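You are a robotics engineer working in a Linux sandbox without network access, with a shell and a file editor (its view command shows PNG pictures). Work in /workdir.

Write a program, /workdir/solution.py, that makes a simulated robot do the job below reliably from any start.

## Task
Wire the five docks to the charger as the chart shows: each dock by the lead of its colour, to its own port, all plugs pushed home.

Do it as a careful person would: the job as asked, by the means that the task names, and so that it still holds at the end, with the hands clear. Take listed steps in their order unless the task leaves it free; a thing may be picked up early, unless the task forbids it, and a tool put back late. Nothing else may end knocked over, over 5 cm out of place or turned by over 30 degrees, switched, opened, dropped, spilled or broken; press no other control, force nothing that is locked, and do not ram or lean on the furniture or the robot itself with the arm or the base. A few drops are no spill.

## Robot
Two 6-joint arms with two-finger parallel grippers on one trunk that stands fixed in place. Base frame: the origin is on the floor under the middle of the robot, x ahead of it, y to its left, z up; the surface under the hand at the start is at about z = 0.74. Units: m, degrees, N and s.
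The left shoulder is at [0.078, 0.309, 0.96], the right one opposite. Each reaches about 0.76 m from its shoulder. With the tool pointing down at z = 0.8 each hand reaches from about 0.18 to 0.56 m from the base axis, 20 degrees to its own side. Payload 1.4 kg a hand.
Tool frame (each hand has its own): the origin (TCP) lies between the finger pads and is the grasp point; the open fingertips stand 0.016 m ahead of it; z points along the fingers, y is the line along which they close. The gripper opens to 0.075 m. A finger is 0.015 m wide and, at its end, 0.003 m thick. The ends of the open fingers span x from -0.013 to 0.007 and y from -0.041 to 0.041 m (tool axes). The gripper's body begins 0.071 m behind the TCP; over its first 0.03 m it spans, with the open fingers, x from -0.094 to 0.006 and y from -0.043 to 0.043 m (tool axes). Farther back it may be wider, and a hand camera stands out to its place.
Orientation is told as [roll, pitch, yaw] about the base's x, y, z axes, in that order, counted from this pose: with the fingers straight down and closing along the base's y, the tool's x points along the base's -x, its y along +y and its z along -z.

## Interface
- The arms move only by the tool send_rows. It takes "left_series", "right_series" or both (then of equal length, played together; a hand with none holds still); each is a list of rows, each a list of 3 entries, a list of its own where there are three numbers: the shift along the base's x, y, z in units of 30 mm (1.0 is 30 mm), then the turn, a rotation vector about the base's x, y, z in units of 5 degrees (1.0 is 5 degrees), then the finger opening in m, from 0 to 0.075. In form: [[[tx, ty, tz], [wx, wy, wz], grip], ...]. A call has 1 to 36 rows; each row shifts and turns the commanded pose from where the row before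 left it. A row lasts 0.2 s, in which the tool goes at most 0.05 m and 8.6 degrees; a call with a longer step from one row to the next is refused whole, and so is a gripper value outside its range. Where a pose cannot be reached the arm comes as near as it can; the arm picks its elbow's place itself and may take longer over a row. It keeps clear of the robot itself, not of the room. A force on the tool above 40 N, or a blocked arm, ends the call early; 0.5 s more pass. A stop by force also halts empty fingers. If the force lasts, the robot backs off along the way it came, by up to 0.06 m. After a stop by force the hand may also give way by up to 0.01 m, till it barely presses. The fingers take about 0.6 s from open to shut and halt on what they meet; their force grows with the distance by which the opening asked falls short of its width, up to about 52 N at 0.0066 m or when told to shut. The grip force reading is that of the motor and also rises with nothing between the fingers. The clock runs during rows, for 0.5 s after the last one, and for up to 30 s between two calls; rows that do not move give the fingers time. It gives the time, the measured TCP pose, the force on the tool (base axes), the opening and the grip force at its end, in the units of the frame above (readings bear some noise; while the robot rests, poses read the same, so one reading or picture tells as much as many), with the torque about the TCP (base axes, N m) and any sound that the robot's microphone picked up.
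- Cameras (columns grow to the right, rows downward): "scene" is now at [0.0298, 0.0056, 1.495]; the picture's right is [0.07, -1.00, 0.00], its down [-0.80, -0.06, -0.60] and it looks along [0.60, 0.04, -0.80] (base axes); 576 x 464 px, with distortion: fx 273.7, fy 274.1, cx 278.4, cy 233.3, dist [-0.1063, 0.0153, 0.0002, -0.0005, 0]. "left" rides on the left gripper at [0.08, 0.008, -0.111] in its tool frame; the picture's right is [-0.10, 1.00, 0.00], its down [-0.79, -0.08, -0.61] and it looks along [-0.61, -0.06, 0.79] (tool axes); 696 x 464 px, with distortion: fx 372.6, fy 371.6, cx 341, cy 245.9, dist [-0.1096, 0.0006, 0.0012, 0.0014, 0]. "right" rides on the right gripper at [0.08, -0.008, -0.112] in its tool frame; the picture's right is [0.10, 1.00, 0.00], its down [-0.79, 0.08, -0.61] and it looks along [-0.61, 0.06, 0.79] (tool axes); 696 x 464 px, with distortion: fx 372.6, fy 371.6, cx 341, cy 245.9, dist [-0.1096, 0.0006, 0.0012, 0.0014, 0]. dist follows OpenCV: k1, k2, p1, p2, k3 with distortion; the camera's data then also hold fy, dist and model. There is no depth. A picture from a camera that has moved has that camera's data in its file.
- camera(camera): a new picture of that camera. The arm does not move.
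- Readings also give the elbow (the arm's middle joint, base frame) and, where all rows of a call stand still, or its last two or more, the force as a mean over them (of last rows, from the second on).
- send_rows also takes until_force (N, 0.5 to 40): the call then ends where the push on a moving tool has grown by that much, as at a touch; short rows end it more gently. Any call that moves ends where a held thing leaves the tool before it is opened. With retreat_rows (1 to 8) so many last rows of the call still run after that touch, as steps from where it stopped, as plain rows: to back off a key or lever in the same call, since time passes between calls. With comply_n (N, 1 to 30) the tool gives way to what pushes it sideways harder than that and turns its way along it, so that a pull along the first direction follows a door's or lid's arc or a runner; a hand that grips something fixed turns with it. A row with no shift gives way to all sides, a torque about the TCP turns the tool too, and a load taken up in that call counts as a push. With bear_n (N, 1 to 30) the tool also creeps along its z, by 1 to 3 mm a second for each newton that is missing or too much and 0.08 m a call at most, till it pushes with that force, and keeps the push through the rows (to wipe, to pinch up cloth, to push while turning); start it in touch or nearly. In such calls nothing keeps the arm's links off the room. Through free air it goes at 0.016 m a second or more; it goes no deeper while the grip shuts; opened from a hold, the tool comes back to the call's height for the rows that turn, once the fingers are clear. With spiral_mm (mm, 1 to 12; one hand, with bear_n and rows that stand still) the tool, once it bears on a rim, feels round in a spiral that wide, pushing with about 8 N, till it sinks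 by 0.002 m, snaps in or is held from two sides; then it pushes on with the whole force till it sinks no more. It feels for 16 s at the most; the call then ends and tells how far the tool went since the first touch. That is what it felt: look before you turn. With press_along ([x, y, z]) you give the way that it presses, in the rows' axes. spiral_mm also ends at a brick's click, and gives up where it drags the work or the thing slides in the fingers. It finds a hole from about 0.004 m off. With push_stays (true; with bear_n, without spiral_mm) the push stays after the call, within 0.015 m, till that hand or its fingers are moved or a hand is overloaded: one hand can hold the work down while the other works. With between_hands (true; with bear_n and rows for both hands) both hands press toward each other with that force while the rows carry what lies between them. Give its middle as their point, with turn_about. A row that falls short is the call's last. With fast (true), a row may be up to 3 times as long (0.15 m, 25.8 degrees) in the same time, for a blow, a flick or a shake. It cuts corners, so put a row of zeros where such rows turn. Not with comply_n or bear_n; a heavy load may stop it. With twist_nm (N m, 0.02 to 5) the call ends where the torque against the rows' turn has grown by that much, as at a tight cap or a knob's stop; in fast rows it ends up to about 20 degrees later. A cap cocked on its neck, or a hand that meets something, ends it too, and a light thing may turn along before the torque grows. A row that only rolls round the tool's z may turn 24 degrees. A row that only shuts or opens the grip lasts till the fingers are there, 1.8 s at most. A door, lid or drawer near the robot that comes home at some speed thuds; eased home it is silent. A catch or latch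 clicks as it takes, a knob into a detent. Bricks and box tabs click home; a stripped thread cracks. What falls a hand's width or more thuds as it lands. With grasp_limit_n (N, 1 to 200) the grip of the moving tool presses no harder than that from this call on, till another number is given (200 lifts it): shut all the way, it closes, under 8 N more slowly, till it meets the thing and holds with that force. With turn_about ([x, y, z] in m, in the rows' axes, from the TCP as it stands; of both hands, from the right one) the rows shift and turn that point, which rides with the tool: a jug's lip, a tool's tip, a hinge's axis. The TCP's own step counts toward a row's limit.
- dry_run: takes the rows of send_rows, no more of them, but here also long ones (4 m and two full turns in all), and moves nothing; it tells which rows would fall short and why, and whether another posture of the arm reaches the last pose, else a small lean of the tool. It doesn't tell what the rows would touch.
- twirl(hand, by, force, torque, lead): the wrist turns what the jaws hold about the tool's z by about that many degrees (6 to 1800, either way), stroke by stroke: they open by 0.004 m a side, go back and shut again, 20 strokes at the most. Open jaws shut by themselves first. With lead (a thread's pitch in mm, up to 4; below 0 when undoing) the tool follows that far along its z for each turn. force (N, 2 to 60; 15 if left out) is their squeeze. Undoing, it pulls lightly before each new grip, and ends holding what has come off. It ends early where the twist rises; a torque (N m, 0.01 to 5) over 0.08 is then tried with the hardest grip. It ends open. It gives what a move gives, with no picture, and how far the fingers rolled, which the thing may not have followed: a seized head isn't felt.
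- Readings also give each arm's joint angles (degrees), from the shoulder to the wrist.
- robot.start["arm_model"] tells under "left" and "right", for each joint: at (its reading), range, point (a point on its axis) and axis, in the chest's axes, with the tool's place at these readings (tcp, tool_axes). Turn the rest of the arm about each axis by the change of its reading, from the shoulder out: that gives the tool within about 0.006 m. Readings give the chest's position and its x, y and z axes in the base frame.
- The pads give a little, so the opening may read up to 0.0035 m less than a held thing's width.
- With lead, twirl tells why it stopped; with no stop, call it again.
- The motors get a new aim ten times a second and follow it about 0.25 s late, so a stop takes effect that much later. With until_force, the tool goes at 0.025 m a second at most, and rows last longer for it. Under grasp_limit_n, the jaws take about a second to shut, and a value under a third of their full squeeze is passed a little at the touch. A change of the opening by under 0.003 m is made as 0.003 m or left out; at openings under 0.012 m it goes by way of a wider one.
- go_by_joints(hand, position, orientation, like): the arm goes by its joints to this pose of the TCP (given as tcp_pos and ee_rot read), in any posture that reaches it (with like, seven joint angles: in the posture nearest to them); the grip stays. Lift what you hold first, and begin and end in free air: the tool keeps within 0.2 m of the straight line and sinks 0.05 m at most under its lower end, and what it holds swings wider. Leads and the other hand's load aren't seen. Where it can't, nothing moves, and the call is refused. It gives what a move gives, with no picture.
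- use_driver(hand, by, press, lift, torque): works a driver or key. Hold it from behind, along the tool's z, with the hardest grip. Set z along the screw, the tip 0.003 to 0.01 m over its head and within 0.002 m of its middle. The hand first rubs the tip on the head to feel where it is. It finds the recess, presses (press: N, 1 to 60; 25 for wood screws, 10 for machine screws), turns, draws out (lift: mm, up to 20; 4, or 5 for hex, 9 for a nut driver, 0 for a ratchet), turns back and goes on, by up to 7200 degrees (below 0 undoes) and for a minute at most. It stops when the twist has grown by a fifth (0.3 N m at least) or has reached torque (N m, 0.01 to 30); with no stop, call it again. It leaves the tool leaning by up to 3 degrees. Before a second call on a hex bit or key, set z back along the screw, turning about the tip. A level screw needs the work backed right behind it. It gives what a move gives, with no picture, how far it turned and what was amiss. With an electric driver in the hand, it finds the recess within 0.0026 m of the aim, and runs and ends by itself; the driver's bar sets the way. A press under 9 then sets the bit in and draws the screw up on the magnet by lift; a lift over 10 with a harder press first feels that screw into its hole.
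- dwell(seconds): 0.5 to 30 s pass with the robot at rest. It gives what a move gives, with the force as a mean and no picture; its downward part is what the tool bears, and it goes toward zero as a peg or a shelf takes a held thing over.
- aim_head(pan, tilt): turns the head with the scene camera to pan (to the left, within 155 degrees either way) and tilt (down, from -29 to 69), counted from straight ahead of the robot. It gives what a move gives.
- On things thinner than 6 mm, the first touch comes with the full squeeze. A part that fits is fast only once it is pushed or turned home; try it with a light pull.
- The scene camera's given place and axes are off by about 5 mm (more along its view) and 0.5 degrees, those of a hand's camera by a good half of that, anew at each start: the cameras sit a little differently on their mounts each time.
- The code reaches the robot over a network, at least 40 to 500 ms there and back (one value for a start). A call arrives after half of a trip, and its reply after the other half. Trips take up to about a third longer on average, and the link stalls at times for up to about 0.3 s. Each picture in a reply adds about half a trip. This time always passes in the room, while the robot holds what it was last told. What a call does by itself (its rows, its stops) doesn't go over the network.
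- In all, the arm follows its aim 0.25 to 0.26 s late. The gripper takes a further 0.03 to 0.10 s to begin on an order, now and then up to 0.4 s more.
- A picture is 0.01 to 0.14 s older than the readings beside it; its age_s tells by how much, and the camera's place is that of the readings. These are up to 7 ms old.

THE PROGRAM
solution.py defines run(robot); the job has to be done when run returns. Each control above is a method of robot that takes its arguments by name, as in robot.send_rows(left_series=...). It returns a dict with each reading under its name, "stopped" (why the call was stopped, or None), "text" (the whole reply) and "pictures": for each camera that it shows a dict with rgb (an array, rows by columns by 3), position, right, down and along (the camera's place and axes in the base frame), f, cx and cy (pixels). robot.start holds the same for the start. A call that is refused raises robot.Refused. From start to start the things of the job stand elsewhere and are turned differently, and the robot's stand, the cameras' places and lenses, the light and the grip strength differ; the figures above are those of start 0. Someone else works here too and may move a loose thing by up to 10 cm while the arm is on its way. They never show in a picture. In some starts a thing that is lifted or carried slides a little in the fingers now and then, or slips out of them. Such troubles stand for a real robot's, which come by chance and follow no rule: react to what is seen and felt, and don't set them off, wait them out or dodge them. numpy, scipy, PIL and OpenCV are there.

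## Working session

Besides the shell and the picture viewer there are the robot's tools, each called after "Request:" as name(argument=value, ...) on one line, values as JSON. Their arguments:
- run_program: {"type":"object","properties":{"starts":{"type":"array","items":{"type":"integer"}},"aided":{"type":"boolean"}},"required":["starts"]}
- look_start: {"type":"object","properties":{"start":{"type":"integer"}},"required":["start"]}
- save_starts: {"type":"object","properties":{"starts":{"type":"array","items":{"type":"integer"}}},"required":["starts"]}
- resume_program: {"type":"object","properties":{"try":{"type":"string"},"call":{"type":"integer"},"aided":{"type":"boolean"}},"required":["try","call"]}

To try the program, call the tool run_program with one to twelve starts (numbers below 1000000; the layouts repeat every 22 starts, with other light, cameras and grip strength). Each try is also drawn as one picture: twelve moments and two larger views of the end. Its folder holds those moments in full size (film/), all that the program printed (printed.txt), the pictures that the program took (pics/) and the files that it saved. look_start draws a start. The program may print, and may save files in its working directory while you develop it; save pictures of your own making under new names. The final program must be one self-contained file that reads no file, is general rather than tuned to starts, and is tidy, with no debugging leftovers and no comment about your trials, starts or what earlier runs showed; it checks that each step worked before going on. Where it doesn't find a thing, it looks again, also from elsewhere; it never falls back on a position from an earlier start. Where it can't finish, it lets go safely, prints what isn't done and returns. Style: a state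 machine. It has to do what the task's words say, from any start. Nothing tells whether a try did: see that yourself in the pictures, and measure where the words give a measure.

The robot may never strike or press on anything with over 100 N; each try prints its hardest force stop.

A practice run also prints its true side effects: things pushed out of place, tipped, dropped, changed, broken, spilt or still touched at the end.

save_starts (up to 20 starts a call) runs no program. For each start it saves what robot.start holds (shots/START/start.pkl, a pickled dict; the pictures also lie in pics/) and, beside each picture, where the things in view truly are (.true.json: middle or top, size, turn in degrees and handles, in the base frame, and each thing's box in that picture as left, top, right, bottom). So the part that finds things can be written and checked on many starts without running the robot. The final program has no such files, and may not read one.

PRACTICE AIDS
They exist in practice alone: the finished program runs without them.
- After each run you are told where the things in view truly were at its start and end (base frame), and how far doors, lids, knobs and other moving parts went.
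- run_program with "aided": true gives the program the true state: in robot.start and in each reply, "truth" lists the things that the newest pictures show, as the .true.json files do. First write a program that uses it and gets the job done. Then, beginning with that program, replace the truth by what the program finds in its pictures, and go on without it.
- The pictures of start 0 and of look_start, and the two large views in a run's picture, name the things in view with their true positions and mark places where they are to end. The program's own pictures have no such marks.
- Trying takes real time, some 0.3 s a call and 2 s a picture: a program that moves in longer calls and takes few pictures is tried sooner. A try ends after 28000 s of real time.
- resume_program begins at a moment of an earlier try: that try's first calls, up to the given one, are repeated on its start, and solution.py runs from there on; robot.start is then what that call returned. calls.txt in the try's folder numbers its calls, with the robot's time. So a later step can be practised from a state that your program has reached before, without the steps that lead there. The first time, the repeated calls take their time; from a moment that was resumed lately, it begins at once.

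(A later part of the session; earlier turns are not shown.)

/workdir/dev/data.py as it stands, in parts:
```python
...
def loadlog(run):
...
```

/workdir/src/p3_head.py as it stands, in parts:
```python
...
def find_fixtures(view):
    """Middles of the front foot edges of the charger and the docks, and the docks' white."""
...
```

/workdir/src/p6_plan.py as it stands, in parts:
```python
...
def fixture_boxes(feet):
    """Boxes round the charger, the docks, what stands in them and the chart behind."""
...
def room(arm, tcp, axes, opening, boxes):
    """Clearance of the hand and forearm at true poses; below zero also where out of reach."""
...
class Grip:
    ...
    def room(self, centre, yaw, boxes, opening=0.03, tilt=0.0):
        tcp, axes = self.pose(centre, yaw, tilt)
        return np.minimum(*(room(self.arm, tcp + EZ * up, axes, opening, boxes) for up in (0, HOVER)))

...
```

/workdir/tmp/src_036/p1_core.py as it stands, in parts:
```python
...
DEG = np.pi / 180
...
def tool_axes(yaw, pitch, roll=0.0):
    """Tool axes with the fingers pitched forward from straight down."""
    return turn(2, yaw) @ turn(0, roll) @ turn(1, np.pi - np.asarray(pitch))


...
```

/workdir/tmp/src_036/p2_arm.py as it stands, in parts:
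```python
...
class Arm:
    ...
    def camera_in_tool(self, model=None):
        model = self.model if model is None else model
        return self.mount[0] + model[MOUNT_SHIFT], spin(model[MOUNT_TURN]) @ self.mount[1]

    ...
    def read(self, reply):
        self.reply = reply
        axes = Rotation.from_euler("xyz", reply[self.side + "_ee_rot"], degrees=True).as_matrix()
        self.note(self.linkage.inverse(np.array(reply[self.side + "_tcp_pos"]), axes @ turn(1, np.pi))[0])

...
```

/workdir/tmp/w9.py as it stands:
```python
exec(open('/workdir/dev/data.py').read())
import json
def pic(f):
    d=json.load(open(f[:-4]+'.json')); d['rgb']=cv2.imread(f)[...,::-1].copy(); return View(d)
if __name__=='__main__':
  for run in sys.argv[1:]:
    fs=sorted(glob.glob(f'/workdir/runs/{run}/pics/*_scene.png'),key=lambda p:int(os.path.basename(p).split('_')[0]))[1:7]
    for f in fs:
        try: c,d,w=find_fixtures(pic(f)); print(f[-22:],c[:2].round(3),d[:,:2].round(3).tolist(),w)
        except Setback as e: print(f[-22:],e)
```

Request:
run_program(starts=[11,16,19,104,110,115,116,121,128,133,134,137], aided=true)

```text
start 11: the program ran to its end; ended at 132 s after 71 calls; force stops 0; side effects: none; picture: runs/039_start11/film.png
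truly, at the start (base frame, m): blue lead middle [0.428, 0.074, 0.742]; blue flat plug middle [0.415, 0.32, 0.745], turned 3.0 degrees; blue small plug middle [0.441, -0.172, 0.745], turned -177.0 degrees; green lead middle [0.346, -0.101, 0.742]; green flat plug middle [0.347, 0.145, 0.745], turned -1.0 degrees; green small plug middle [0.345, -0.345, 0.745], turned 180.0 degrees; pink lead middle [0.477, -0.041, 0.744]; pink flat plug middle [0.505, 0.199, 0.745], turned -7.0 degrees; pink small plug middle [0.471, -0.285, 0.746], turned 180.0 degrees; yellow lead middle [0.368, 0.008, 0.742]; yellow flat plug middle [0.355, 0.254, 0.745], turned 3.0 degrees; yellow small plug middle [0.381, -0.238, 0.745], turned -177.0 degrees; red lead middle [0.467, -0.172, 0.742]; red flat plug middle [0.525, 0.064, 0.745], turned -10.0 degrees; red small plug middle [0.407, -0.408, 0.745], turned 165.0 degrees; cordless toothbrush middle [0.533, 0.38, 0.883], turned -90.0 degrees
truly, at the end (base frame, m): blue lead middle [0.428, 0.074, 0.742]; blue flat plug middle [0.415, 0.32, 0.745], turned 3.0 degrees; blue small plug middle [0.441, -0.172, 0.745], turned -177.0 degrees; green lead middle [0.346, -0.101, 0.742]; green flat plug middle [0.347, 0.145, 0.745], turned -1.0 degrees; green small plug middle [0.345, -0.345, 0.745], turned 180.0 degrees; pink lead middle [0.477, -0.041, 0.744]; pink flat plug middle [0.505, 0.199, 0.745], turned -7.0 degrees; pink small plug middle [0.471, -0.285, 0.746], turned 180.0 degrees; yellow lead middle [0.368, 0.008, 0.742]; yellow flat plug middle [0.355, 0.254, 0.745], turned 3.0 degrees; yellow small plug middle [0.381, -0.238, 0.745], turned -177.0 degrees; red lead middle [0.467, -0.172, 0.742]; red flat plug middle [0.525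, 0.064, 0.745], turned -10.0 degrees; red small plug middle [0.407, -0.408, 0.745], turned 165.0 degrees; cordless nail buffer middle [0.533, -0.48, 0.861], turned -90.0 degrees

start 16: the program ran to its end; ended at 130 s after 65 calls; force stops 0; side effects: none; picture: runs/039_start16/film.png
truly, at the start (base frame, m): blue lead middle [0.451, 0.16, 0.743]; blue flat plug middle [0.427, 0.402, 0.745], turned -1.0 degrees; blue small plug middle [0.441, -0.077, 0.746], turned 165.0 degrees; green lead middle [0.373, 0.013, 0.742]; green flat plug middle [0.34, 0.256, 0.745], turned 8.0 degrees; green small plug middle [0.405, -0.23, 0.745], turned -172.0 degrees; pink lead middle [0.504, 0.087, 0.742]; pink flat plug middle [0.496, 0.333, 0.745], turned 2.0 degrees; pink small plug middle [0.511, -0.159, 0.745], turned -178.0 degrees; yellow lead middle [0.418, 0.093, 0.742]; yellow flat plug middle [0.369, 0.333, 0.745], turned 11.0 degrees; yellow small plug middle [0.466, -0.147, 0.745], turned -171.0 degrees; red lead middle [0.42, 0.078, 0.745]; red flat plug middle [0.435, 0.321, 0.748], turned -8.0 degrees; red small plug middle [0.419, -0.165, 0.745], turned 178.0 degrees; cordless nail buffer middle [0.533, -0.33, 0.861], turned -90.0 degrees
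truly, at the end (base frame, m): blue lead middle [0.451, 0.16, 0.743]; blue flat plug middle [0.427, 0.402, 0.745], turned -1.0 degrees; blue small plug middle [0.441, -0.077, 0.746], turned 165.0 degrees; green lead middle [0.373, 0.013, 0.742]; green flat plug middle [0.34, 0.256, 0.745], turned 8.0 degrees; green small plug middle [0.405, -0.23, 0.745], turned -172.0 degrees; pink lead middle [0.504, 0.087, 0.742]; pink flat plug middle [0.496, 0.333, 0.745], turned 2.0 degrees; pink small plug middle [0.511, -0.159, 0.745], turned -178.0 degrees; yellow lead middle [0.418, 0.093, 0.742]; yellow flat plug middle [0.369, 0.333, 0.745], turned 11.0 degrees; yellow small plug middle [0.466, -0.147, 0.745], turned -171.0 degrees; red lead middle [0.42, 0.078, 0.745]; red flat plug middle [0.435, 0.321, 0.748], turned -8.0 degrees; red small plug middle [0.419, -0.165, 0.745], turned 178.0 degrees; cordless toothbrush middle [0.533, 0.53, 0.883], turned -90.0 degrees

start 19: the program ran to its end; ended at 143 s after 71 calls; force stops 0; side effects: none; picture: runs/039_start19/film.png
truly, at the start (base frame, m): blue lead middle [0.427, 0.0, 0.744]; blue flat plug middle [0.435, 0.243, 0.745], turned -10.0 degrees; blue small plug middle [0.445, -0.245, 0.745], turned -175.0 degrees; green lead middle [0.335, -0.087, 0.742]; green flat plug middle [0.335, 0.159, 0.745], turned 0.0 degrees; green small plug middle [0.335, -0.331, 0.745], turned -180.0 degrees; pink lead middle [0.53, -0.045, 0.742]; pink flat plug middle [0.54, 0.2, 0.745], turned -2.0 degrees; pink small plug middle [0.519, -0.291, 0.745], turned 178.0 degrees; yellow lead middle [0.404, 0.081, 0.742]; yellow flat plug middle [0.416, 0.326, 0.745], turned -3.0 degrees; yellow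 small plug middle [0.393, -0.165, 0.745], turned 177.0 degrees; red lead middle [0.447, -0.068, 0.745]; red flat plug middle [0.415, 0.174, 0.748], turned 5.0 degrees; red small plug middle [0.467, -0.307, 0.745], turned 175.0 degrees; cordless flosser middle [0.533, 0.29, 0.881], turned -90.0 degrees
truly, at the end (base frame, m): blue lead middle [0.427, 0.0, 0.744]; blue flat plug middle [0.435, 0.243, 0.745], turned -10.0 degrees; blue small plug middle [0.445, -0.245, 0.745], turned -175.0 degrees; green lead middle [0.335, -0.087, 0.742]; green flat plug middle [0.335, 0.159, 0.745], turned 0.0 degrees; green small plug middle [0.335, -0.331, 0.745], turned -180.0 degrees; pink lead middle [0.53, -0.045, 0.742]; pink flat plug middle [0.54, 0.2, 0.745], turned -2.0 degrees; pink small plug middle [0.519, -0.291, 0.745], turned 178.0 degrees; yellow lead middle [0.404, 0.081, 0.742]; yellow flat plug middle [0.416, 0.326, 0.745], turned -3.0 degrees; yellow small plug middle [0.393, -0.165, 0.745], turned 177.0 degrees; red lead middle [0.447, -0.068, 0.745]; red flat plug middle [0.415, 0.174, 0.748], turned 5.0 degrees; red small plug middle [0.467, -0.307, 0.745], turned 175.0 degrees; cordless nail buffer middle [0.533, -0.48, 0.861], turned -90.0 degrees

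start 104: the program ran to its end; ended at 120 s after 65 calls; force stops 0; side effects: none; picture: runs/039_start104/film.png
truly, at the start (base frame, m): blue lead middle [0.451, 0.16, 0.743]; blue flat plug middle [0.427, 0.402, 0.745], turned -1.0 degrees; blue small plug middle [0.441, -0.077, 0.746], turned 165.0 degrees; green lead middle [0.373, 0.013, 0.742]; green flat plug middle [0.34, 0.256, 0.745], turned 8.0 degrees; green small plug middle [0.405, -0.23, 0.745], turned -172.0 degrees; pink lead middle [0.504, 0.087, 0.742]; pink flat plug middle [0.496, 0.333, 0.745], turned 2.0 degrees; pink small plug middle [0.511, -0.159, 0.745], turned -178.0 degrees; yellow lead middle [0.418, 0.094, 0.742]; yellow flat plug middle [0.369, 0.333, 0.745], turned 11.0 degrees; yellow small plug middle [0.466, -0.147, 0.745], turned -171.0 degrees; red lead middle [0.42, 0.078, 0.745]; red flat plug middle [0.435, 0.322, 0.748], turned -8.0 degrees; red small plug middle [0.419, -0.165, 0.745], turned 178.0 degrees; cordless flosser middle [0.533, 0.44, 0.881], turned -90.0 degrees
truly, at the end (base frame, m): blue lead middle [0.451, 0.16, 0.743]; blue flat plug middle [0.427, 0.402, 0.745], turned -1.0 degrees; blue small plug middle [0.441, -0.077, 0.746], turned 165.0 degrees; green lead middle [0.373, 0.013, 0.742]; green flat plug middle [0.34, 0.256, 0.745], turned 8.0 degrees; green small plug middle [0.405, -0.23, 0.745], turned -172.0 degrees; pink lead middle [0.504, 0.087, 0.742]; pink flat plug middle [0.496, 0.333, 0.745], turned 2.0 degrees; pink small plug middle [0.511, -0.159, 0.745], turned -178.0 degrees; yellow lead middle [0.418, 0.094, 0.742]; yellow flat plug middle [0.369, 0.333, 0.745], turned 11.0 degrees; yellow small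 plug middle [0.466, -0.147, 0.745], turned -171.0 degrees; red lead middle [0.42, 0.078, 0.745]; red flat plug middle [0.435, 0.322, 0.748], turned -8.0 degrees; red small plug middle [0.419, -0.165, 0.745], turned 178.0 degrees; cordless toothbrush middle [0.533, 0.53, 0.883], turned -90.0 degrees

start 110: the program ran to its end; ended at 117 s after 71 calls; force stops 0; side effects: none; picture: runs/039_start110/film.png
truly, at the start (base frame, m): blue lead middle [0.449, -0.026, 0.743]; blue flat plug middle [0.45, 0.219, 0.745], turned 0.0 degrees; blue small plug middle [0.456, -0.27, 0.746], turned -178.0 degrees; green lead middle [0.451, -0.186, 0.744]; green flat plug middle [0.519, 0.048, 0.746], turned -17.0 degrees; green small plug middle [0.393, -0.422, 0.745], turned 166.0 degrees; pink lead middle [0.514, -0.036, 0.742]; pink flat plug middle [0.516, 0.209, 0.745], turned 0.0 degrees; pink small plug middle [0.511, -0.283, 0.745], turned 180.0 degrees; yellow lead middle [0.332, -0.011, 0.742]; yellow flat plug middle [0.344, 0.234, 0.745], turned -3.0 degrees; yellow small plug middle [0.32, -0.257, 0.745], turned 177.0 degrees; red lead middle [0.389, -0.079, 0.742]; red flat plug middle [0.402, 0.167, 0.745], turned -3.0 degrees; red small plug middle [0.377, -0.323, 0.745], turned 177.0 degrees; cordless toothbrush middle [0.533, 0.38, 0.883], turned -90.0 degrees
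truly, at the end (base frame, m): blue lead middle [0.449, -0.026, 0.743]; blue flat plug middle [0.45, 0.219, 0.745], turned 0.0 degrees; blue small plug middle [0.456, -0.27, 0.746], turned -178.0 degrees; green lead middle [0.451, -0.186, 0.744]; green flat plug middle [0.519, 0.048, 0.746], turned -17.0 degrees; green small plug middle [0.393, -0.422, 0.745], turned 166.0 degrees; pink lead middle [0.514, -0.036, 0.742]; pink flat plug middle [0.516, 0.209, 0.745], turned 0.0 degrees; pink small plug middle [0.511, -0.283, 0.745], turned 180.0 degrees; yellow lead middle [0.332, -0.011, 0.742]; yellow flat plug middle [0.344, 0.234, 0.745], turned -3.0 degrees; yellow small plug middle [0.32, -0.257, 0.745], turned 177.0 degrees; red lead middle [0.389, -0.079, 0.742]; red flat plug middle [0.402, 0.167, 0.745], turned -3.0 degrees; red small plug middle [0.377, -0.323, 0.745], turned 177.0 degrees; cordless nail buffer middle [0.533, -0.48, 0.861], turned -90.0 degrees

start 115: the program ran to its end; ended at 151 s after 71 calls; force stops 0; side effects: none; picture: runs/039_start115/film.png
truly, at the start (base frame, m): blue lead middle [0.515, -0.065, 0.743]; blue flat plug middle [0.563, 0.176, 0.745], turned -3.0 degrees; blue small plug middle [0.451, -0.302, 0.745], turned 170.0 degrees; green lead middle [0.35, -0.114, 0.742]; green flat plug middle [0.358, 0.132, 0.745], turned -2.0 degrees; green small plug middle [0.341, -0.359, 0.745], turned 178.0 degrees; pink lead middle [0.504, -0.042, 0.742]; pink flat plug middle [0.515, 0.197, 0.745], turned -5.0 degrees; pink small plug middle [0.492, -0.281, 0.745], turned 169.0 degrees; yellow lead middle [0.407, 0.081, 0.743]; yellow flat plug middle [0.425, 0.323, 0.745], turned -5.0 degrees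; yellow small plug middle [0.394, -0.16, 0.745], turned -179.0 degrees; red lead middle [0.417, -0.061, 0.743]; red flat plug middle [0.433, 0.178, 0.745], turned -3.0 degrees; red small plug middle [0.405, -0.302, 0.745], turned 176.0 degrees; cordless flosser middle [0.533, 0.29, 0.881], turned -90.0 degrees
truly, at the end (base frame, m): blue lead middle [0.515, -0.065, 0.743]; blue flat plug middle [0.563, 0.176, 0.745], turned -3.0 degrees; blue small plug middle [0.451, -0.302, 0.745], turned 170.0 degrees; green lead middle [0.35, -0.114, 0.742]; green flat plug middle [0.358, 0.132, 0.745], turned -2.0 degrees; green small plug middle [0.341, -0.359, 0.745], turned 178.0 degrees; pink lead middle [0.504, -0.042, 0.742]; pink flat plug middle [0.515, 0.197, 0.745], turned -5.0 degrees; pink small plug middle [0.492, -0.281, 0.745], turned 169.0 degrees; yellow lead middle [0.407, 0.081, 0.743]; yellow flat plug middle [0.425, 0.323, 0.745], turned -5.0 degrees; yellow small plug middle [0.394, -0.16, 0.745], turned -179.0 degrees; red lead middle [0.417, -0.061, 0.743]; red flat plug middle [0.433, 0.178, 0.745], turned -3.0 degrees; red small plug middle [0.405, -0.302, 0.745], turned 176.0 degrees; cordless nail buffer middle [0.533, -0.48, 0.861], turned -90.0 degrees

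start 116: the program ran to its end; ended at 130 s after 71 calls; force stops 0; side effects: none; picture: runs/039_start116/film.png
truly, at the start (base frame, m): blue lead middle [0.431, -0.095, 0.742]; blue flat plug middle [0.485, 0.142, 0.745], turned -10.0 degrees; blue small plug middle [0.38, -0.334, 0.745], turned 168.0 degrees; green lead middle [0.273, 0.021, 0.742]; green flat plug middle [0.276, 0.267, 0.745], turned -1.0 degrees; green small plug middle [0.27, -0.224, 0.745], turned 179.0 degrees; pink lead middle [0.503, 0.057, 0.742]; pink flat plug middle [0.559, 0.295, 0.745], turned -15.0 degrees; pink small plug middle [0.472, -0.186, 0.745], turned 176.0 degrees; yellow lead middle [0.317, 0.089, 0.742]; yellow flat plug middle [0.294, 0.334, 0.745], turned 5.0 degrees; yellow small plug middle [0.339, -0.157, 0.745], turned -175.0 degrees; red lead middle [0.433, -0.002, 0.744]; red flat plug middle [0.474, 0.234, 0.745], turned -11.0 degrees; red small plug middle [0.415, -0.243, 0.747], turned 173.0 degrees; cordless face brush middle [0.563, -0.2, 0.865], turned -90.0 degrees
truly, at the end (base frame, m): blue lead middle [0.431, -0.095, 0.742]; blue flat plug middle [0.485, 0.142, 0.745], turned -10.0 degrees; blue small plug middle [0.38, -0.334, 0.745], turned 168.0 degrees; green lead middle [0.273, 0.021, 0.742]; green flat plug middle [0.276, 0.267, 0.745], turned -1.0 degrees; green small plug middle [0.27, -0.224, 0.745], turned 179.0 degrees; pink lead middle [0.503, 0.057, 0.742]; pink flat plug middle [0.559, 0.295, 0.745], turned -15.0 degrees; pink small plug middle [0.472, -0.186, 0.745], turned 176.0 degrees; yellow lead middle [0.317, 0.089, 0.742]; yellow flat plug middle [0.294, 0.334, 0.745], turned 5.0 degrees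; yellow small plug middle [0.339, -0.157, 0.745], turned -175.0 degrees; red lead middle [0.433, -0.002, 0.744]; red flat plug middle [0.474, 0.234, 0.745], turned -11.0 degrees; red small plug middle [0.415, -0.243, 0.747], turned 173.0 degrees; cordless toothbrush middle [0.483, 0.43, 0.883], turned -90.0 degrees

start 121: the program ran to its end; ended at 144 s after 71 calls; force stops 0; side effects: none; picture: runs/039_start121/film.png
truly, at the start (base frame, m): blue lead middle [0.428, 0.074, 0.742]; blue flat plug middle [0.415, 0.32, 0.745], turned 3.0 degrees; blue small plug middle [0.441, -0.172, 0.745], turned -177.0 degrees; green lead middle [0.346, -0.101, 0.742]; green flat plug middle [0.347, 0.145, 0.745], turned -1.0 degrees; green small plug middle [0.345, -0.345, 0.745], turned 180.0 degrees; pink lead middle [0.477, -0.041, 0.744]; pink flat plug middle [0.505, 0.199, 0.745], turned -7.0 degrees; pink small plug middle [0.471, -0.285, 0.746], turned 180.0 degrees; yellow lead middle [0.368, 0.008, 0.742]; yellow flat plug middle [0.355, 0.254, 0.745], turned 3.0 degrees; yellow small plug middle [0.381, -0.238, 0.745], turned -177.0 degrees; red lead middle [0.467, -0.172, 0.742]; red flat plug middle [0.525, 0.064, 0.745], turned -10.0 degrees; red small plug middle [0.407, -0.407, 0.745], turned 165.0 degrees; cordless flosser middle [0.533, 0.29, 0.881], turned -90.0 degrees
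truly, at the end (base frame, m): blue lead middle [0.428, 0.074, 0.742]; blue flat plug middle [0.415, 0.32, 0.745], turned 3.0 degrees; blue small plug middle [0.441, -0.172, 0.745], turned -177.0 degrees; green lead middle [0.346, -0.101, 0.742]; green flat plug middle [0.347, 0.145, 0.745], turned -1.0 degrees; green small plug middle [0.345, -0.345, 0.745], turned 180.0 degrees; pink lead middle [0.477, -0.041, 0.744]; pink flat plug middle [0.505, 0.199, 0.745], turned -7.0 degrees; pink small plug middle [0.471, -0.285, 0.746], turned 180.0 degrees; yellow lead middle [0.368, 0.008, 0.742]; yellow flat plug middle [0.355, 0.254, 0.745], turned 3.0 degrees; yellow small plug middle [0.381, -0.238, 0.745], turned -177.0 degrees; red lead middle [0.467, -0.172, 0.742]; red flat plug middle [0.525, 0.064, 0.745], turned -10.0 degrees; red small plug middle [0.407, -0.407, 0.745], turned 165.0 degrees; cordless nail buffer middle [0.533, -0.48, 0.861], turned -90.0 degrees

start 128: the program ran to its end; ended at 109 s after 69 calls; force stops 0; side effects: none; picture: runs/039_start128/film.png
truly, at the start (base frame, m): blue lead middle [0.429, 0.109, 0.742]; blue flat plug middle [0.426, 0.355, 0.745], turned 1.0 degrees; blue small plug middle [0.431, -0.138, 0.745], turned -179.0 degrees; green lead middle [0.395, -0.074, 0.746]; green flat plug middle [0.332, 0.157, 0.745], turned 13.0 degrees; green small plug middle [0.433, -0.307, 0.745], turned 176.0 degrees; pink lead middle [0.523, 0.04, 0.742]; pink flat plug middle [0.506, 0.285, 0.745], turned 4.0 degrees; pink small plug middle [0.541, -0.206, 0.745], turned -171.0 degrees; yellow lead middle [0.374, 0.125, 0.744]; yellow flat plug middle [0.368, 0.371, 0.745], turned -1.0 degrees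; yellow small plug middle [0.375, -0.121, 0.75], turned -180.0 degrees; red lead middle [0.379, 0.021, 0.743]; red flat plug middle [0.413, 0.257, 0.745], turned -16.0 degrees; red small plug middle [0.362, -0.218, 0.745], turned 173.0 degrees; cordless flosser middle [0.533, 0.39, 0.881], turned -90.0 degrees
truly, at the end (base frame, m): blue lead middle [0.429, 0.109, 0.742]; blue flat plug middle [0.426, 0.355, 0.745], turned 1.0 degrees; blue small plug middle [0.431, -0.138, 0.745], turned -179.0 degrees; green lead middle [0.395, -0.074, 0.746]; green flat plug middle [0.332, 0.157, 0.745], turned 13.0 degrees; green small plug middle [0.433, -0.307, 0.745], turned 176.0 degrees; pink lead middle [0.523, 0.04, 0.742]; pink flat plug middle [0.506, 0.285, 0.745], turned 4.0 degrees; pink small plug middle [0.541, -0.206, 0.745], turned -171.0 degrees; yellow lead middle [0.374, 0.125, 0.744]; yellow flat plug middle [0.368, 0.371, 0.745], turned -1.0 degrees; yellow small plug middle [0.375, -0.121, 0.75], turned -180.0 degrees; red lead middle [0.379, 0.021, 0.743]; red flat plug middle [0.413, 0.257, 0.745], turned -16.0 degrees; red small plug middle [0.362, -0.218, 0.745], turned 173.0 degrees; cordless toothbrush middle [0.533, 0.48, 0.883], turned -90.0 degrees

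start 133: the program ran to its end; ended at 133 s after 71 calls; force stops 0; side effects: none; picture: runs/039_start133/film.png
truly, at the start (base frame, m): blue lead middle [0.378, -0.005, 0.742]; blue flat plug middle [0.368, 0.24, 0.745], turned 2.0 degrees; blue small plug middle [0.388, -0.251, 0.745], turned -178.0 degrees; green lead middle [0.285, -0.116, 0.742]; green flat plug middle [0.306, 0.128, 0.745], turned -3.0 degrees; green small plug middle [0.27, -0.36, 0.745], turned 175.0 degrees; pink lead middle [0.44, -0.035, 0.742]; pink flat plug middle [0.448, 0.211, 0.745], turned -2.0 degrees; pink small plug middle [0.433, -0.281, 0.745], turned 178.0 degrees; yellow lead middle [0.292, -0.004, 0.743]; yellow flat plug middle [0.274, 0.235, 0.745], turned -3.0 degrees; yellow small plug middle [0.313, -0.243, 0.745], turned 180.0 degrees; red lead middle [0.349, -0.084, 0.742]; red flat plug middle [0.349, 0.162, 0.745], turned 0.0 degrees; red small plug middle [0.349, -0.329, 0.745], turned -180.0 degrees; cordless face brush middle [0.563, -0.25, 0.865], turned -90.0 degrees
truly, at the end (base frame, m): blue lead middle [0.378, -0.005, 0.742]; blue flat plug middle [0.368, 0.24, 0.745], turned 2.0 degrees; blue small plug middle [0.388, -0.251, 0.745], turned -178.0 degrees; green lead middle [0.285, -0.116, 0.742]; green flat plug middle [0.306, 0.128, 0.745], turned -3.0 degrees; green small plug middle [0.27, -0.36, 0.745], turned 175.0 degrees; pink lead middle [0.44, -0.035, 0.742]; pink flat plug middle [0.448, 0.211, 0.745], turned -2.0 degrees; pink small plug middle [0.433, -0.281, 0.745], turned 178.0 degrees; yellow lead middle [0.292, -0.004, 0.743]; yellow flat plug middle [0.274, 0.235, 0.745], turned -3.0 degrees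; yellow small plug middle [0.313, -0.243, 0.745], turned 180.0 degrees; red lead middle [0.349, -0.084, 0.742]; red flat plug middle [0.349, 0.162, 0.745], turned 0.0 degrees; red small plug middle [0.349, -0.329, 0.745], turned -180.0 degrees; cordless nail buffer middle [0.483, -0.48, 0.861], turned -90.0 degrees

start 134: the program ran to its end; ended at 101 s after 65 calls; force stops 0; side effects: none; picture: runs/039_start134/film.png
truly, at the start (base frame, m): blue lead middle [0.498, 0.06, 0.742]; blue flat plug middle [0.543, 0.302, 0.745], turned -5.0 degrees; blue small plug middle [0.452, -0.183, 0.745], turned 171.0 degrees; green lead middle [0.326, 0.146, 0.742]; green flat plug middle [0.32, 0.392, 0.745], turned 1.0 degrees; green small plug middle [0.332, -0.099, 0.745], turned -179.0 degrees; pink lead middle [0.502, 0.096, 0.743]; pink flat plug middle [0.473, 0.335, 0.745], turned 5.0 degrees; pink small plug middle [0.516, -0.142, 0.745], turned 174.0 degrees; yellow lead middle [0.365, 0.18, 0.742]; yellow flat plug middle [0.359, 0.426, 0.745], turned 1.0 degrees; yellow small plug middle [0.371, -0.066, 0.745], turned -179.0 degrees; red lead middle [0.41, 0.11, 0.742]; red flat plug middle [0.409, 0.356, 0.745], turned 0.0 degrees; red small plug middle [0.41, -0.135, 0.745], turned -180.0 degrees; cordless nail buffer middle [0.533, -0.33, 0.861], turned -90.0 degrees
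truly, at the end (base frame, m): blue lead middle [0.498, 0.06, 0.742]; blue flat plug middle [0.543, 0.302, 0.745], turned -5.0 degrees; blue small plug middle [0.452, -0.183, 0.745], turned 171.0 degrees; green lead middle [0.326, 0.146, 0.742]; green flat plug middle [0.32, 0.392, 0.745], turned 1.0 degrees; green small plug middle [0.332, -0.099, 0.745], turned -179.0 degrees; pink lead middle [0.502, 0.096, 0.743]; pink flat plug middle [0.473, 0.335, 0.745], turned 5.0 degrees; pink small plug middle [0.516, -0.142, 0.745], turned 174.0 degrees; yellow lead middle [0.365, 0.18, 0.742]; yellow flat plug middle [0.359, 0.426, 0.745], turned 1.0 degrees; yellow small plug middle [0.371, -0.066, 0.745], turned -179.0 degrees; red lead middle [0.41, 0.11, 0.742]; red flat plug middle [0.409, 0.356, 0.745], turned 0.0 degrees; red small plug middle [0.41, -0.135, 0.745], turned -180.0 degrees; cordless toothbrush middle [0.533, 0.53, 0.883], turned -90.0 degrees

start 137: the program ran to its end; ended at 116 s after 71 calls; force stops 0; side effects: none; picture: runs/039_start137/film.png
truly, at the start (base frame, m): blue lead middle [0.515, -0.065, 0.743]; blue flat plug middle [0.563, 0.176, 0.745], turned -3.0 degrees; blue small plug middle [0.451, -0.302, 0.745], turned 170.0 degrees; green lead middle [0.35, -0.114, 0.742]; green flat plug middle [0.358, 0.132, 0.745], turned -2.0 degrees; green small plug middle [0.341, -0.359, 0.745], turned 178.0 degrees; pink lead middle [0.504, -0.042, 0.742]; pink flat plug middle [0.515, 0.197, 0.745], turned -5.0 degrees; pink small plug middle [0.492, -0.281, 0.745], turned 169.0 degrees; yellow lead middle [0.407, 0.081, 0.743]; yellow flat plug middle [0.425, 0.323, 0.745], turned -5.0 degrees; yellow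 small plug middle [0.394, -0.16, 0.745], turned -179.0 degrees; red lead middle [0.417, -0.061, 0.743]; red flat plug middle [0.433, 0.178, 0.745], turned -3.0 degrees; red small plug middle [0.405, -0.302, 0.745], turned 176.0 degrees; cordless flosser middle [0.533, 0.29, 0.881], turned -90.0 degrees
truly, at the end (base frame, m): blue lead middle [0.515, -0.065, 0.743]; blue flat plug middle [0.563, 0.176, 0.745], turned -3.0 degrees; blue small plug middle [0.451, -0.302, 0.745], turned 170.0 degrees; green lead middle [0.35, -0.114, 0.742]; green flat plug middle [0.358, 0.132, 0.745], turned -2.0 degrees; green small plug middle [0.341, -0.359, 0.745], turned 178.0 degrees; pink lead middle [0.504, -0.042, 0.742]; pink flat plug middle [0.515, 0.197, 0.745], turned -5.0 degrees; pink small plug middle [0.492, -0.281, 0.745], turned 169.0 degrees; yellow lead middle [0.407, 0.081, 0.743]; yellow flat plug middle [0.425, 0.323, 0.745], turned -5.0 degrees; yellow small plug middle [0.394, -0.16, 0.745], turned -179.0 degrees; red lead middle [0.417, -0.061, 0.743]; red flat plug middle [0.433, 0.178, 0.745], turned -3.0 degrees; red small plug middle [0.405, -0.302, 0.745], turned 176.0 degrees; cordless nail buffer middle [0.533, -0.48, 0.861], turned -90.0 degrees
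```

```bash
cd /workdir; for d in runs/039_*; do echo "$d: $(grep -v '^--' $d/say.txt | tr -s ' ' | tr '\n' ';' | cut -c1-520)"; done
```

```text
runs/039_start104: socket err 3.2 [7, 7, 7, 7, 6, 4, 5, 5, 5, 4]; chart head True [1.09 0.84 0.26]; chart head True [1.09 0.84 0.27]; chart head True [1.08 0.92 0.3 ]; chart head True [1.09 0.98 0.27]; chart head True [1.1 0.89 0.28]; blue [6, 5] 2; green [4, 4] 2; pink [5, 6] 2; red [4, 5] 2; yellow [5, 5] 2;END calls 65 sim 119 real 105 cpu 7 setbacks 0 seated 0;
runs/039_start11: socket err 3.2 [6, 7, 7, 7, 7, 6, 8, 8, 8, 7]; chart head True [1.09 1.01 0. ]; chart head True [1.07 0.99 0.04]; chart head True [1.09 0.96 0.08]; chart head True [1.1 0.9 0.07]; chart head False [1.08 0.96 0.01]; blue [6, 5] 2; green [4, 4] 2; pink [5, 6] 3; red [4, 4] 2; yellow [4, 5] 2;END calls 71 sim 132 real 112 cpu 7 setbacks 0 seated 0;
runs/039_start110: socket err 4.5 [7, 7, 7, 7, 7, 6, 8, 8, 8, 7]; chart head True [1.04 0.98 0.27]; chart head True [1.05 0.98 0.29]; chart head True [1.05 0.87 0.28]; chart head True [1.05 0.97 0.28]; chart head True [1.06 0.94 0.25]; blue [4, 7] 2; green [4, 5] 2; pink [4, 8] 2; red [3, 4] 2; yellow [3, 4] 2;END calls 71 sim 116 real 105 cpu 8 setbacks 0 seated 0;
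runs/039_start115: socket err 3.2 [6, 7, 7, 7, 6, 6, 8, 8, 8, 6]; chart head True [1.14 0.66 0.24]; chart head True [1.12 0.73 0.24]; chart head True [1.14 0.63 0.24]; chart head True [1.13 0.78 0.26]; chart head True [1.12 0.76 0.26]; blue [6, 5] 2; green [5, 4] 2; pink [4, 6] 2; red [5, 4] 2; yellow [5, 5] 2;END calls 71 sim 150 real 119 cpu 8 setbacks 0 seated 0;
runs/039_start116: socket err 1.6 [7, 7, 7, 7, 7, 6, 8, 8, 7, 6]; chart head True [1.09 0.99 0.27]; chart head True [1.08 1. 0.29]; chart head True [1.08 0.96 0.3 ]; chart head True [1.09 0.96 0.24]; chart head True [1.08 1. 0.29]; blue [6, 2] 2; green [4, 1] 2; pink [7, 3] 3; red [5, 2] 2; yellow [5, 3] 2;END calls 71 sim 130 real 108 cpu 8 setbacks 0 seated 0;
runs/039_start121: socket err 3.2 [6, 7, 7, 7, 6, 6, 8, 8, 7, 6]; chart head True [1.03 0.97 0.03]; chart head True [1.03 0.94 0.05]; chart head True [1.03 1.01 0.1 ]; chart head True [1.03 0.99 0.06]; chart head True [1.03 0.98 0.04]; blue [3, 5] 2; green [1, 6] 2; pink [3, 8] 3; red [1, 7] 2; yellow [3, 6] 2;END calls 71 sim 144 real 117 cpu 7 setbacks 0 seated 0;
runs/039_start128: socket err 2.5 [6, 7, 7, 7, 7, 5, 7, 7, 7, 5]; chart head True [1.11 0.9 0.27]; chart head True [1.1 0.91 0.28]; chart head True [1.11 0.9 0.28]; chart head True [1.1 0.85 0.25]; chart head True [1.12 0.85 0.27]; blue [4, 3] 2; green [2, 3] 2; pink [4, 5] 2; red [4, 1] 2; yellow [3, 5] 2;END calls 69 sim 109 real 98 cpu 7 setbacks 0 seated 0;
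runs/039_start133: socket err 1.7 [5, 7, 8, 7, 7, 6, 7, 8, 8, 6]; chart head True [1.06 0.96 0.29]; chart head True [1.07 0.94 0.29]; chart head True [1.06 0.88 0.29]; chart head True [1.06 0.95 0.29]; chart head True [1.06 0.91 0.28]; blue [2, 4] 2; green [1, 4] 2; pink [2, 4] 2; red [2, 4] 2; yellow [1, 5] 2;END calls 71 sim 133 real 109 cpu 7 setbacks 0 seated 0;
runs/039_start134: socket err 4.1 [6, 7, 7, 7, 6, 4, 5, 5, 5, 4]; chart head True [1.12 1.01 0.31]; chart head True [1.12 1. 0.29]; chart head True [1.12 0.98 0.29]; chart head True [1.11 1.01 0.27]; chart head True [1.12 0.89 0.31]; blue [8, 4] 2; green [6, 4] 2; pink [6, 5] 2; red [6, 4] 2; yellow [7, 4] 2;END calls 65 sim 101 real 91 cpu 7 setbacks 0 seated 0;
runs/039_start137: socket err 3.5 [6, 7, 8, 7, 7, 6, 8, 8, 8, 6]; chart head True [1.16 0.87 0.27]; chart head True [1.16 0.87 0.28]; chart head True [1.16 0.7 0.31]; chart head True [1.15 0.9 0.3 ]; chart head True [1.15 0.91 0.28]; blue [8, 5] 2; green [7, 4] 2; pink [7, 5] 2; red [7, 4] 2; yellow [7, 5] 2;END calls 71 sim 116 real 107 cpu 8 setbacks 0 seated 0;
runs/039_start16: socket err 4.1 [7, 7, 7, 7, 6, 4, 5, 5, 5, 3]; chart head True [1.12 0.82 0.29]; chart head True [1.12 0.81 0.29]; chart head True [1.12 0.72 0.28]; chart head True [1.11 0.88 0.3 ]; chart head True [1.13 0.75 0.3 ]; blue [6, 5] 2; green [5, 4] 2; pink [6, 6] 3; red [4, 5] 2; yellow [5, 5] 2;END calls 65 sim 129 real 106 cpu 7 setbacks 0 seated 0;
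runs/039_start19: socket err 3.0 [7, 7, 8, 7, 6, 6, 7, 8, 8, 6]; chart head True [0.93 0.86 0.29]; chart head True [0.94 0.81 0.3 ]; chart head True [0.93 0.9 0.27]; chart head True [0.94 0.93 0.25]; chart head True [0.92 0.8 0.28]; blue [1, 4] 2; green [1, 3] 2; pink [1, 4] 2; red [3, 2] 2; yellow [2, 3] 2;END calls 71 sim 142 real 119 cpu 7 setbacks 0 seated 0;
```

```bash
cd /workdir; cat > tmp/x9.py <<'E'
exec(open('/workdir/tmp/w9.py').read().split("if __name__")[0])
for run in ('039_start11','039_start16','039_start116'):
    D=loadlog(run); arms=D['arms']
    c,d,w=find_fixtures(pic(sorted(glob.glob(f'/workdir/runs/{run}/pics/*_scene.png'))[1])); F=fixture_boxes(np.vstack([d,c]))
    point=c+[0.2,-0.03,0.13]
    for side,yaws in (('left',(-15,-30)),('right',(0,25))):
      arm=arms[side]; origin,camera=arm.camera_in_tool()
      for yaw in yaws:
        out=[]
        for pitch in (0,10,20,30):
          for distance in (0.38,0.44,0.5):
            axes=tool_axes(yaw*DEG,pitch*DEG,0)
            tcp=point-axes@(origin+distance*camera@[0,-np.sin(17*DEG),np.cos(17*DEG)])
            out.append('%d/%.2f:%.2f,z%.2f'%(pitch,distance,room(arm,tcp,axes,arm.grip,F),tcp[2]))
        print(run,side,yaw,' '.join(out))
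E
python3 tmp/x9.py; ls runs/039_start11/pics | grep png | tr '\n' ' '
```

```text
039_start11 left -15 0/0.38:-1.00,z1.11 0/0.44:-1.00,z1.17 0/0.50:-1.00,z1.22 10/0.38:-1.00,z1.10 10/0.44:-1.00,z1.15 10/0.50:-1.00,z1.20 20/0.38:-1.00,z1.08 20/0.44:-1.00,z1.12 20/0.50:-1.00,z1.17 30/0.38:-1.00,z1.05 30/0.44:-1.00,z1.09 30/0.50:-1.00,z1.13
039_start11 left -30 0/0.38:-1.00,z1.11 0/0.44:-1.00,z1.17 0/0.50:-1.00,z1.22 10/0.38:-1.00,z1.10 10/0.44:-1.00,z1.15 10/0.50:-1.00,z1.20 20/0.38:-1.00,z1.08 20/0.44:-1.00,z1.12 20/0.50:-1.00,z1.17 30/0.38:-1.00,z1.05 30/0.44:-1.00,z1.09 30/0.50:-1.00,z1.13
039_start11 right 0 0/0.38:-1.00,z1.11 0/0.44:-1.00,z1.17 0/0.50:-1.00,z1.23 10/0.38:-1.00,z1.10 10/0.44:-1.00,z1.15 10/0.50:-1.00,z1.20 20/0.38:-1.00,z1.08 20/0.44:-1.00,z1.13 20/0.50:-1.00,z1.17 30/0.38:-1.00,z1.06 30/0.44:-1.00,z1.09 30/0.50:-1.00,z1.13
039_start11 right 25 0/0.38:-1.00,z1.11 0/0.44:-1.00,z1.17 0/0.50:-1.00,z1.23 10/0.38:-1.00,z1.10 10/0.44:-1.00,z1.15 10/0.50:-1.00,z1.20 20/0.38:-1.00,z1.08 20/0.44:-1.00,z1.13 20/0.50:-1.00,z1.17 30/0.38:-1.00,z1.06 30/0.44:-1.00,z1.09 30/0.50:-1.00,z1.13
039_start16 left -15 0/0.38:-1.00,z1.11 0/0.44:-1.00,z1.17 0/0.50:-1.00,z1.22 10/0.38:-1.00,z1.10 10/0.44:-1.00,z1.15 10/0.50:-1.00,z1.20 20/0.38:-1.00,z1.08 20/0.44:-1.00,z1.13 20/0.50:-1.00,z1.17 30/0.38:-1.00,z1.05 30/0.44:-1.00,z1.09 30/0.50:-1.00,z1.13
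039_start16 left -30 0/0.38:-1.00,z1.11 0/0.44:-1.00,z1.17 0/0.50:-1.00,z1.22 10/0.38:-1.00,z1.10 10/0.44:-1.00,z1.15 10/0.50:-1.00,z1.20 20/0.38:-1.00,z1.08 20/0.44:-1.00,z1.13 20/0.50:-1.00,z1.17 30/0.38:-1.00,z1.05 30/0.44:-1.00,z1.09 30/0.50:-1.00,z1.13
039_start16 right 0 0/0.38:-1.00,z1.12 0/0.44:-1.00,z1.17 0/0.50:-1.00,z1.23 10/0.38:-1.00,z1.10 10/0.44:-1.00,z1.15 10/0.50:-1.00,z1.21 20/0.38:-1.00,z1.08 20/0.44:-1.00,z1.13 20/0.50:-1.00,z1.17 30/0.38:-1.00,z1.05 30/0.44:-1.00,z1.09 30/0.50:-1.00,z1.13
039_start16 right 25 0/0.38:-1.00,z1.12 0/0.44:-1.00,z1.17 0/0.50:-1.00,z1.23 10/0.38:-1.00,z1.10 10/0.44:-1.00,z1.15 10/0.50:-1.00,z1.21 20/0.38:-1.00,z1.08 20/0.44:-1.00,z1.13 20/0.50:-1.00,z1.17 30/0.38:-1.00,z1.05 30/0.44:-1.00,z1.09 30/0.50:-1.00,z1.13
039_start116 left -15 0/0.38:-1.00,z1.12 0/0.44:-1.00,z1.17 0/0.50:-1.00,z1.23 10/0.38:-1.00,z1.10 10/0.44:-1.00,z1.16 10/0.50:-1.00,z1.21 20/0.38:-1.00,z1.08 20/0.44:-1.00,z1.13 20/0.50:-1.00,z1.17 30/0.38:-1.00,z1.06 30/0.44:-1.00,z1.09 30/0.50:-1.00,z1.13
039_start116 left -30 0/0.38:-1.00,z1.12 0/0.44:-1.00,z1.17 0/0.50:-1.00,z1.23 10/0.38:-1.00,z1.10 10/0.44:-1.00,z1.16 10/0.50:-1.00,z1.21 20/0.38:-1.00,z1.08 20/0.44:-1.00,z1.13 20/0.50:-1.00,z1.17 30/0.38:-1.00,z1.06 30/0.44:-1.00,z1.09 30/0.50:-1.00,z1.13
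039_start116 right 0 0/0.38:-1.00,z1.11 0/0.44:-1.00,z1.17 0/0.50:-1.00,z1.23 10/0.38:-1.00,z1.10 10/0.44:-1.00,z1.15 10/0.50:-1.00,z1.20 20/0.38:-1.00,z1.08 20/0.44:-1.00,z1.13 20/0.50:-1.00,z1.17 30/0.38:-1.00,z1.05 30/0.44:-1.00,z1.09 30/0.50:-1.00,z1.13
039_start116 right 25 0/0.38:-1.00,z1.11 0/0.44:-1.00,z1.17 0/0.50:-1.00,z1.23 10/0.38:-1.00,z1.10 10/0.44:-1.00,z1.15 10/0.50:-1.00,z1.20 20/0.38:-1.00,z1.08 20/0.44:-1.00,z1.13 20/0.50:-1.00,z1.17 30/0.38:-1.00,z1.05 30/0.44:-1.00,z1.09 30/0.50:-1.00,z1.13
000_left.png 000_right.png 000_scene.png 005_scene.png 007_left.png 010_left.png 012_left.png 015_left.png 017_left.png 020_left.png 022_left.png 025_left.png 028_left.png 030_left.png 033_left.png 035_left.png 039_right.png 042_right.png 044_right.png 047_right.png 049_right.png 052_right.png 054_right.png 057_right.png 059_right.png 062_right.png 064_right.png 067_right.png 070_right.png 072_right.png 075_right.png 077_right.png 080_scene.png 082_scene.png 084_scene.png 086_scene.png 088_scene.png 
```

```bash
cd /workdir; python3 - <<'E'
import cv2,numpy as np
fs='028_left 030_left 033_left 035_left 070_right 072_right 075_right 077_right'.split()
ims=[cv2.resize(cv2.imread(f'runs/039_start11/pics/{f}.png'),None,fx=.6,fy=.6,interpolation=cv2.INTER_AREA) for f in fs]
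cv2.imwrite('tmp/a.png',np.vstack([np.hstack(ims[:4]),np.hstack(ims[4:])]))
E
cat > tmp/x9.py <<'E'
exec(open('/workdir/tmp/w9.py').read().split("if __name__")[0])
for run in ('039_start11','039_start16','039_start116','039_start133'):
    D=loadlog(run); arms=D['arms']
    c,d,w=find_fixtures(pic(sorted(glob.glob(f'/workdir/runs/{run}/pics/*_scene.png'))[1])); F=fixture_boxes(np.vstack([d,c]))
    point=c+[0.2,-0.03,0.16]
    for side,yaws in (('left',(-15,-30)),('right',(0,15))):
      arm=arms[side]; origin,camera=arm.camera_in_tool()
      for yaw in yaws:
        out=[]
        for pitch in (40,50,60,70):
          for distance in (0.4,0.46,0.52):
            axes=tool_axes(yaw*DEG,pitch*DEG,0)
            tcp=point-axes@(origin+distance*camera@[0,-np.sin(17*DEG),np.cos(17*DEG)])
            r=room(arm,tcp,axes,arm.grip,F)
            if r>0.026: out.append('%d/%.2f:z%.2f'%(pitch,distance,tcp[2]))
        print(run,side,yaw,' '.join(out))
E
python3 tmp/x9.py
```

```text
039_start11 left -15 40/0.52:z1.12 50/0.40:z1.02 50/0.46:z1.04 50/0.52:z1.06 60/0.40:z0.98 60/0.46:z0.99 60/0.52:z1.00 70/0.40:z0.93 70/0.46:z0.93 70/0.52:z0.93
039_start11 left -30 40/0.46:z1.09 40/0.52:z1.12 50/0.40:z1.02 50/0.46:z1.04 50/0.52:z1.06 60/0.40:z0.98 60/0.46:z0.99 60/0.52:z1.00 70/0.40:z0.93 70/0.46:z0.93 70/0.52:z0.93
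039_start11 right 0 40/0.52:z1.12 50/0.40:z1.02 50/0.46:z1.04 50/0.52:z1.06 60/0.40:z0.98 60/0.46:z0.99 60/0.52:z1.00 70/0.40:z0.93 70/0.46:z0.93 70/0.52:z0.93
039_start11 right 15 40/0.40:z1.06 40/0.46:z1.09 40/0.52:z1.12 50/0.40:z1.02 50/0.46:z1.04 50/0.52:z1.06 60/0.40:z0.98 60/0.46:z0.99 60/0.52:z1.00 70/0.40:z0.93 70/0.46:z0.93 70/0.52:z0.93
039_start16 left -15 40/0.40:z1.06 40/0.46:z1.09 40/0.52:z1.12 50/0.40:z1.02 50/0.46:z1.04 50/0.52:z1.06 60/0.40:z0.98 60/0.46:z0.99 60/0.52:z1.00 70/0.40:z0.93 70/0.46:z0.93 70/0.52:z0.93
039_start16 left -30 40/0.46:z1.09 40/0.52:z1.12 50/0.40:z1.02 50/0.46:z1.04 50/0.52:z1.06 60/0.40:z0.98 60/0.46:z0.99 60/0.52:z1.00 70/0.40:z0.93 70/0.46:z0.93 70/0.52:z0.93
039_start16 right 0 50/0.52:z1.06 60/0.40:z0.97 60/0.46:z0.98 60/0.52:z0.99 70/0.40:z0.93 70/0.46:z0.93 70/0.52:z0.92
039_start16 right 15 50/0.40:z1.02 50/0.46:z1.04 50/0.52:z1.06 60/0.40:z0.97 60/0.46:z0.98 60/0.52:z0.99 70/0.40:z0.93 70/0.46:z0.93 70/0.52:z0.92
039_start116 left -15 40/0.40:z1.06 40/0.46:z1.09 40/0.52:z1.12 50/0.40:z1.02 50/0.46:z1.04 50/0.52:z1.06 60/0.40:z0.98 60/0.46:z0.99 60/0.52:z1.00 70/0.40:z0.93 70/0.46:z0.93 70/0.52:z0.93
039_start116 left -30 40/0.46:z1.09 40/0.52:z1.12 50/0.40:z1.02 50/0.46:z1.04 50/0.52:z1.06 60/0.40:z0.98 60/0.46:z0.99 60/0.52:z1.00 70/0.40:z0.93 70/0.46:z0.93 70/0.52:z0.93
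039_start116 right 0 50/0.40:z1.02 50/0.46:z1.04 50/0.52:z1.06 60/0.40:z0.98 60/0.46:z0.99 60/0.52:z1.00 70/0.40:z0.93 70/0.46:z0.93 70/0.52:z0.93
039_start116 right 15 40/0.40:z1.06 40/0.46:z1.09 40/0.52:z1.12 50/0.40:z1.02 50/0.46:z1.04 50/0.52:z1.06 60/0.40:z0.98 60/0.46:z0.99 60/0.52:z1.00 70/0.40:z0.93 70/0.46:z0.93 70/0.52:z0.93
039_start133 left -15 40/0.40:z1.06 40/0.46:z1.09 40/0.52:z1.12 50/0.40:z1.02 50/0.46:z1.04 50/0.52:z1.06 60/0.40:z0.97 60/0.46:z0.98 60/0.52:z0.99 70/0.40:z0.93 70/0.46:z0.93 70/0.52:z0.93
039_start133 left -30 40/0.46:z1.09 40/0.52:z1.12 50/0.40:z1.02 50/0.46:z1.04 50/0.52:z1.06 60/0.40:z0.97 60/0.46:z0.98 60/0.52:z0.99 70/0.40:z0.93 70/0.46:z0.93 70/0.52:z0.93
039_start133 right 0 40/0.46:z1.09 40/0.52:z1.12 50/0.40:z1.02 50/0.46:z1.04 50/0.52:z1.06 60/0.40:z0.98 60/0.46:z0.99 60/0.52:z1.00 70/0.40:z0.94 70/0.46:z0.93 70/0.52:z0.93
039_start133 right 15 40/0.40:z1.06 40/0.46:z1.09 40/0.52:z1.12 50/0.40:z1.02 50/0.46:z1.04 50/0.52:z1.06 60/0.40:z0.98 60/0.46:z0.99 60/0.52:z1.00 70/0.40:z0.94 70/0.46:z0.93 70/0.52:z0.93
```

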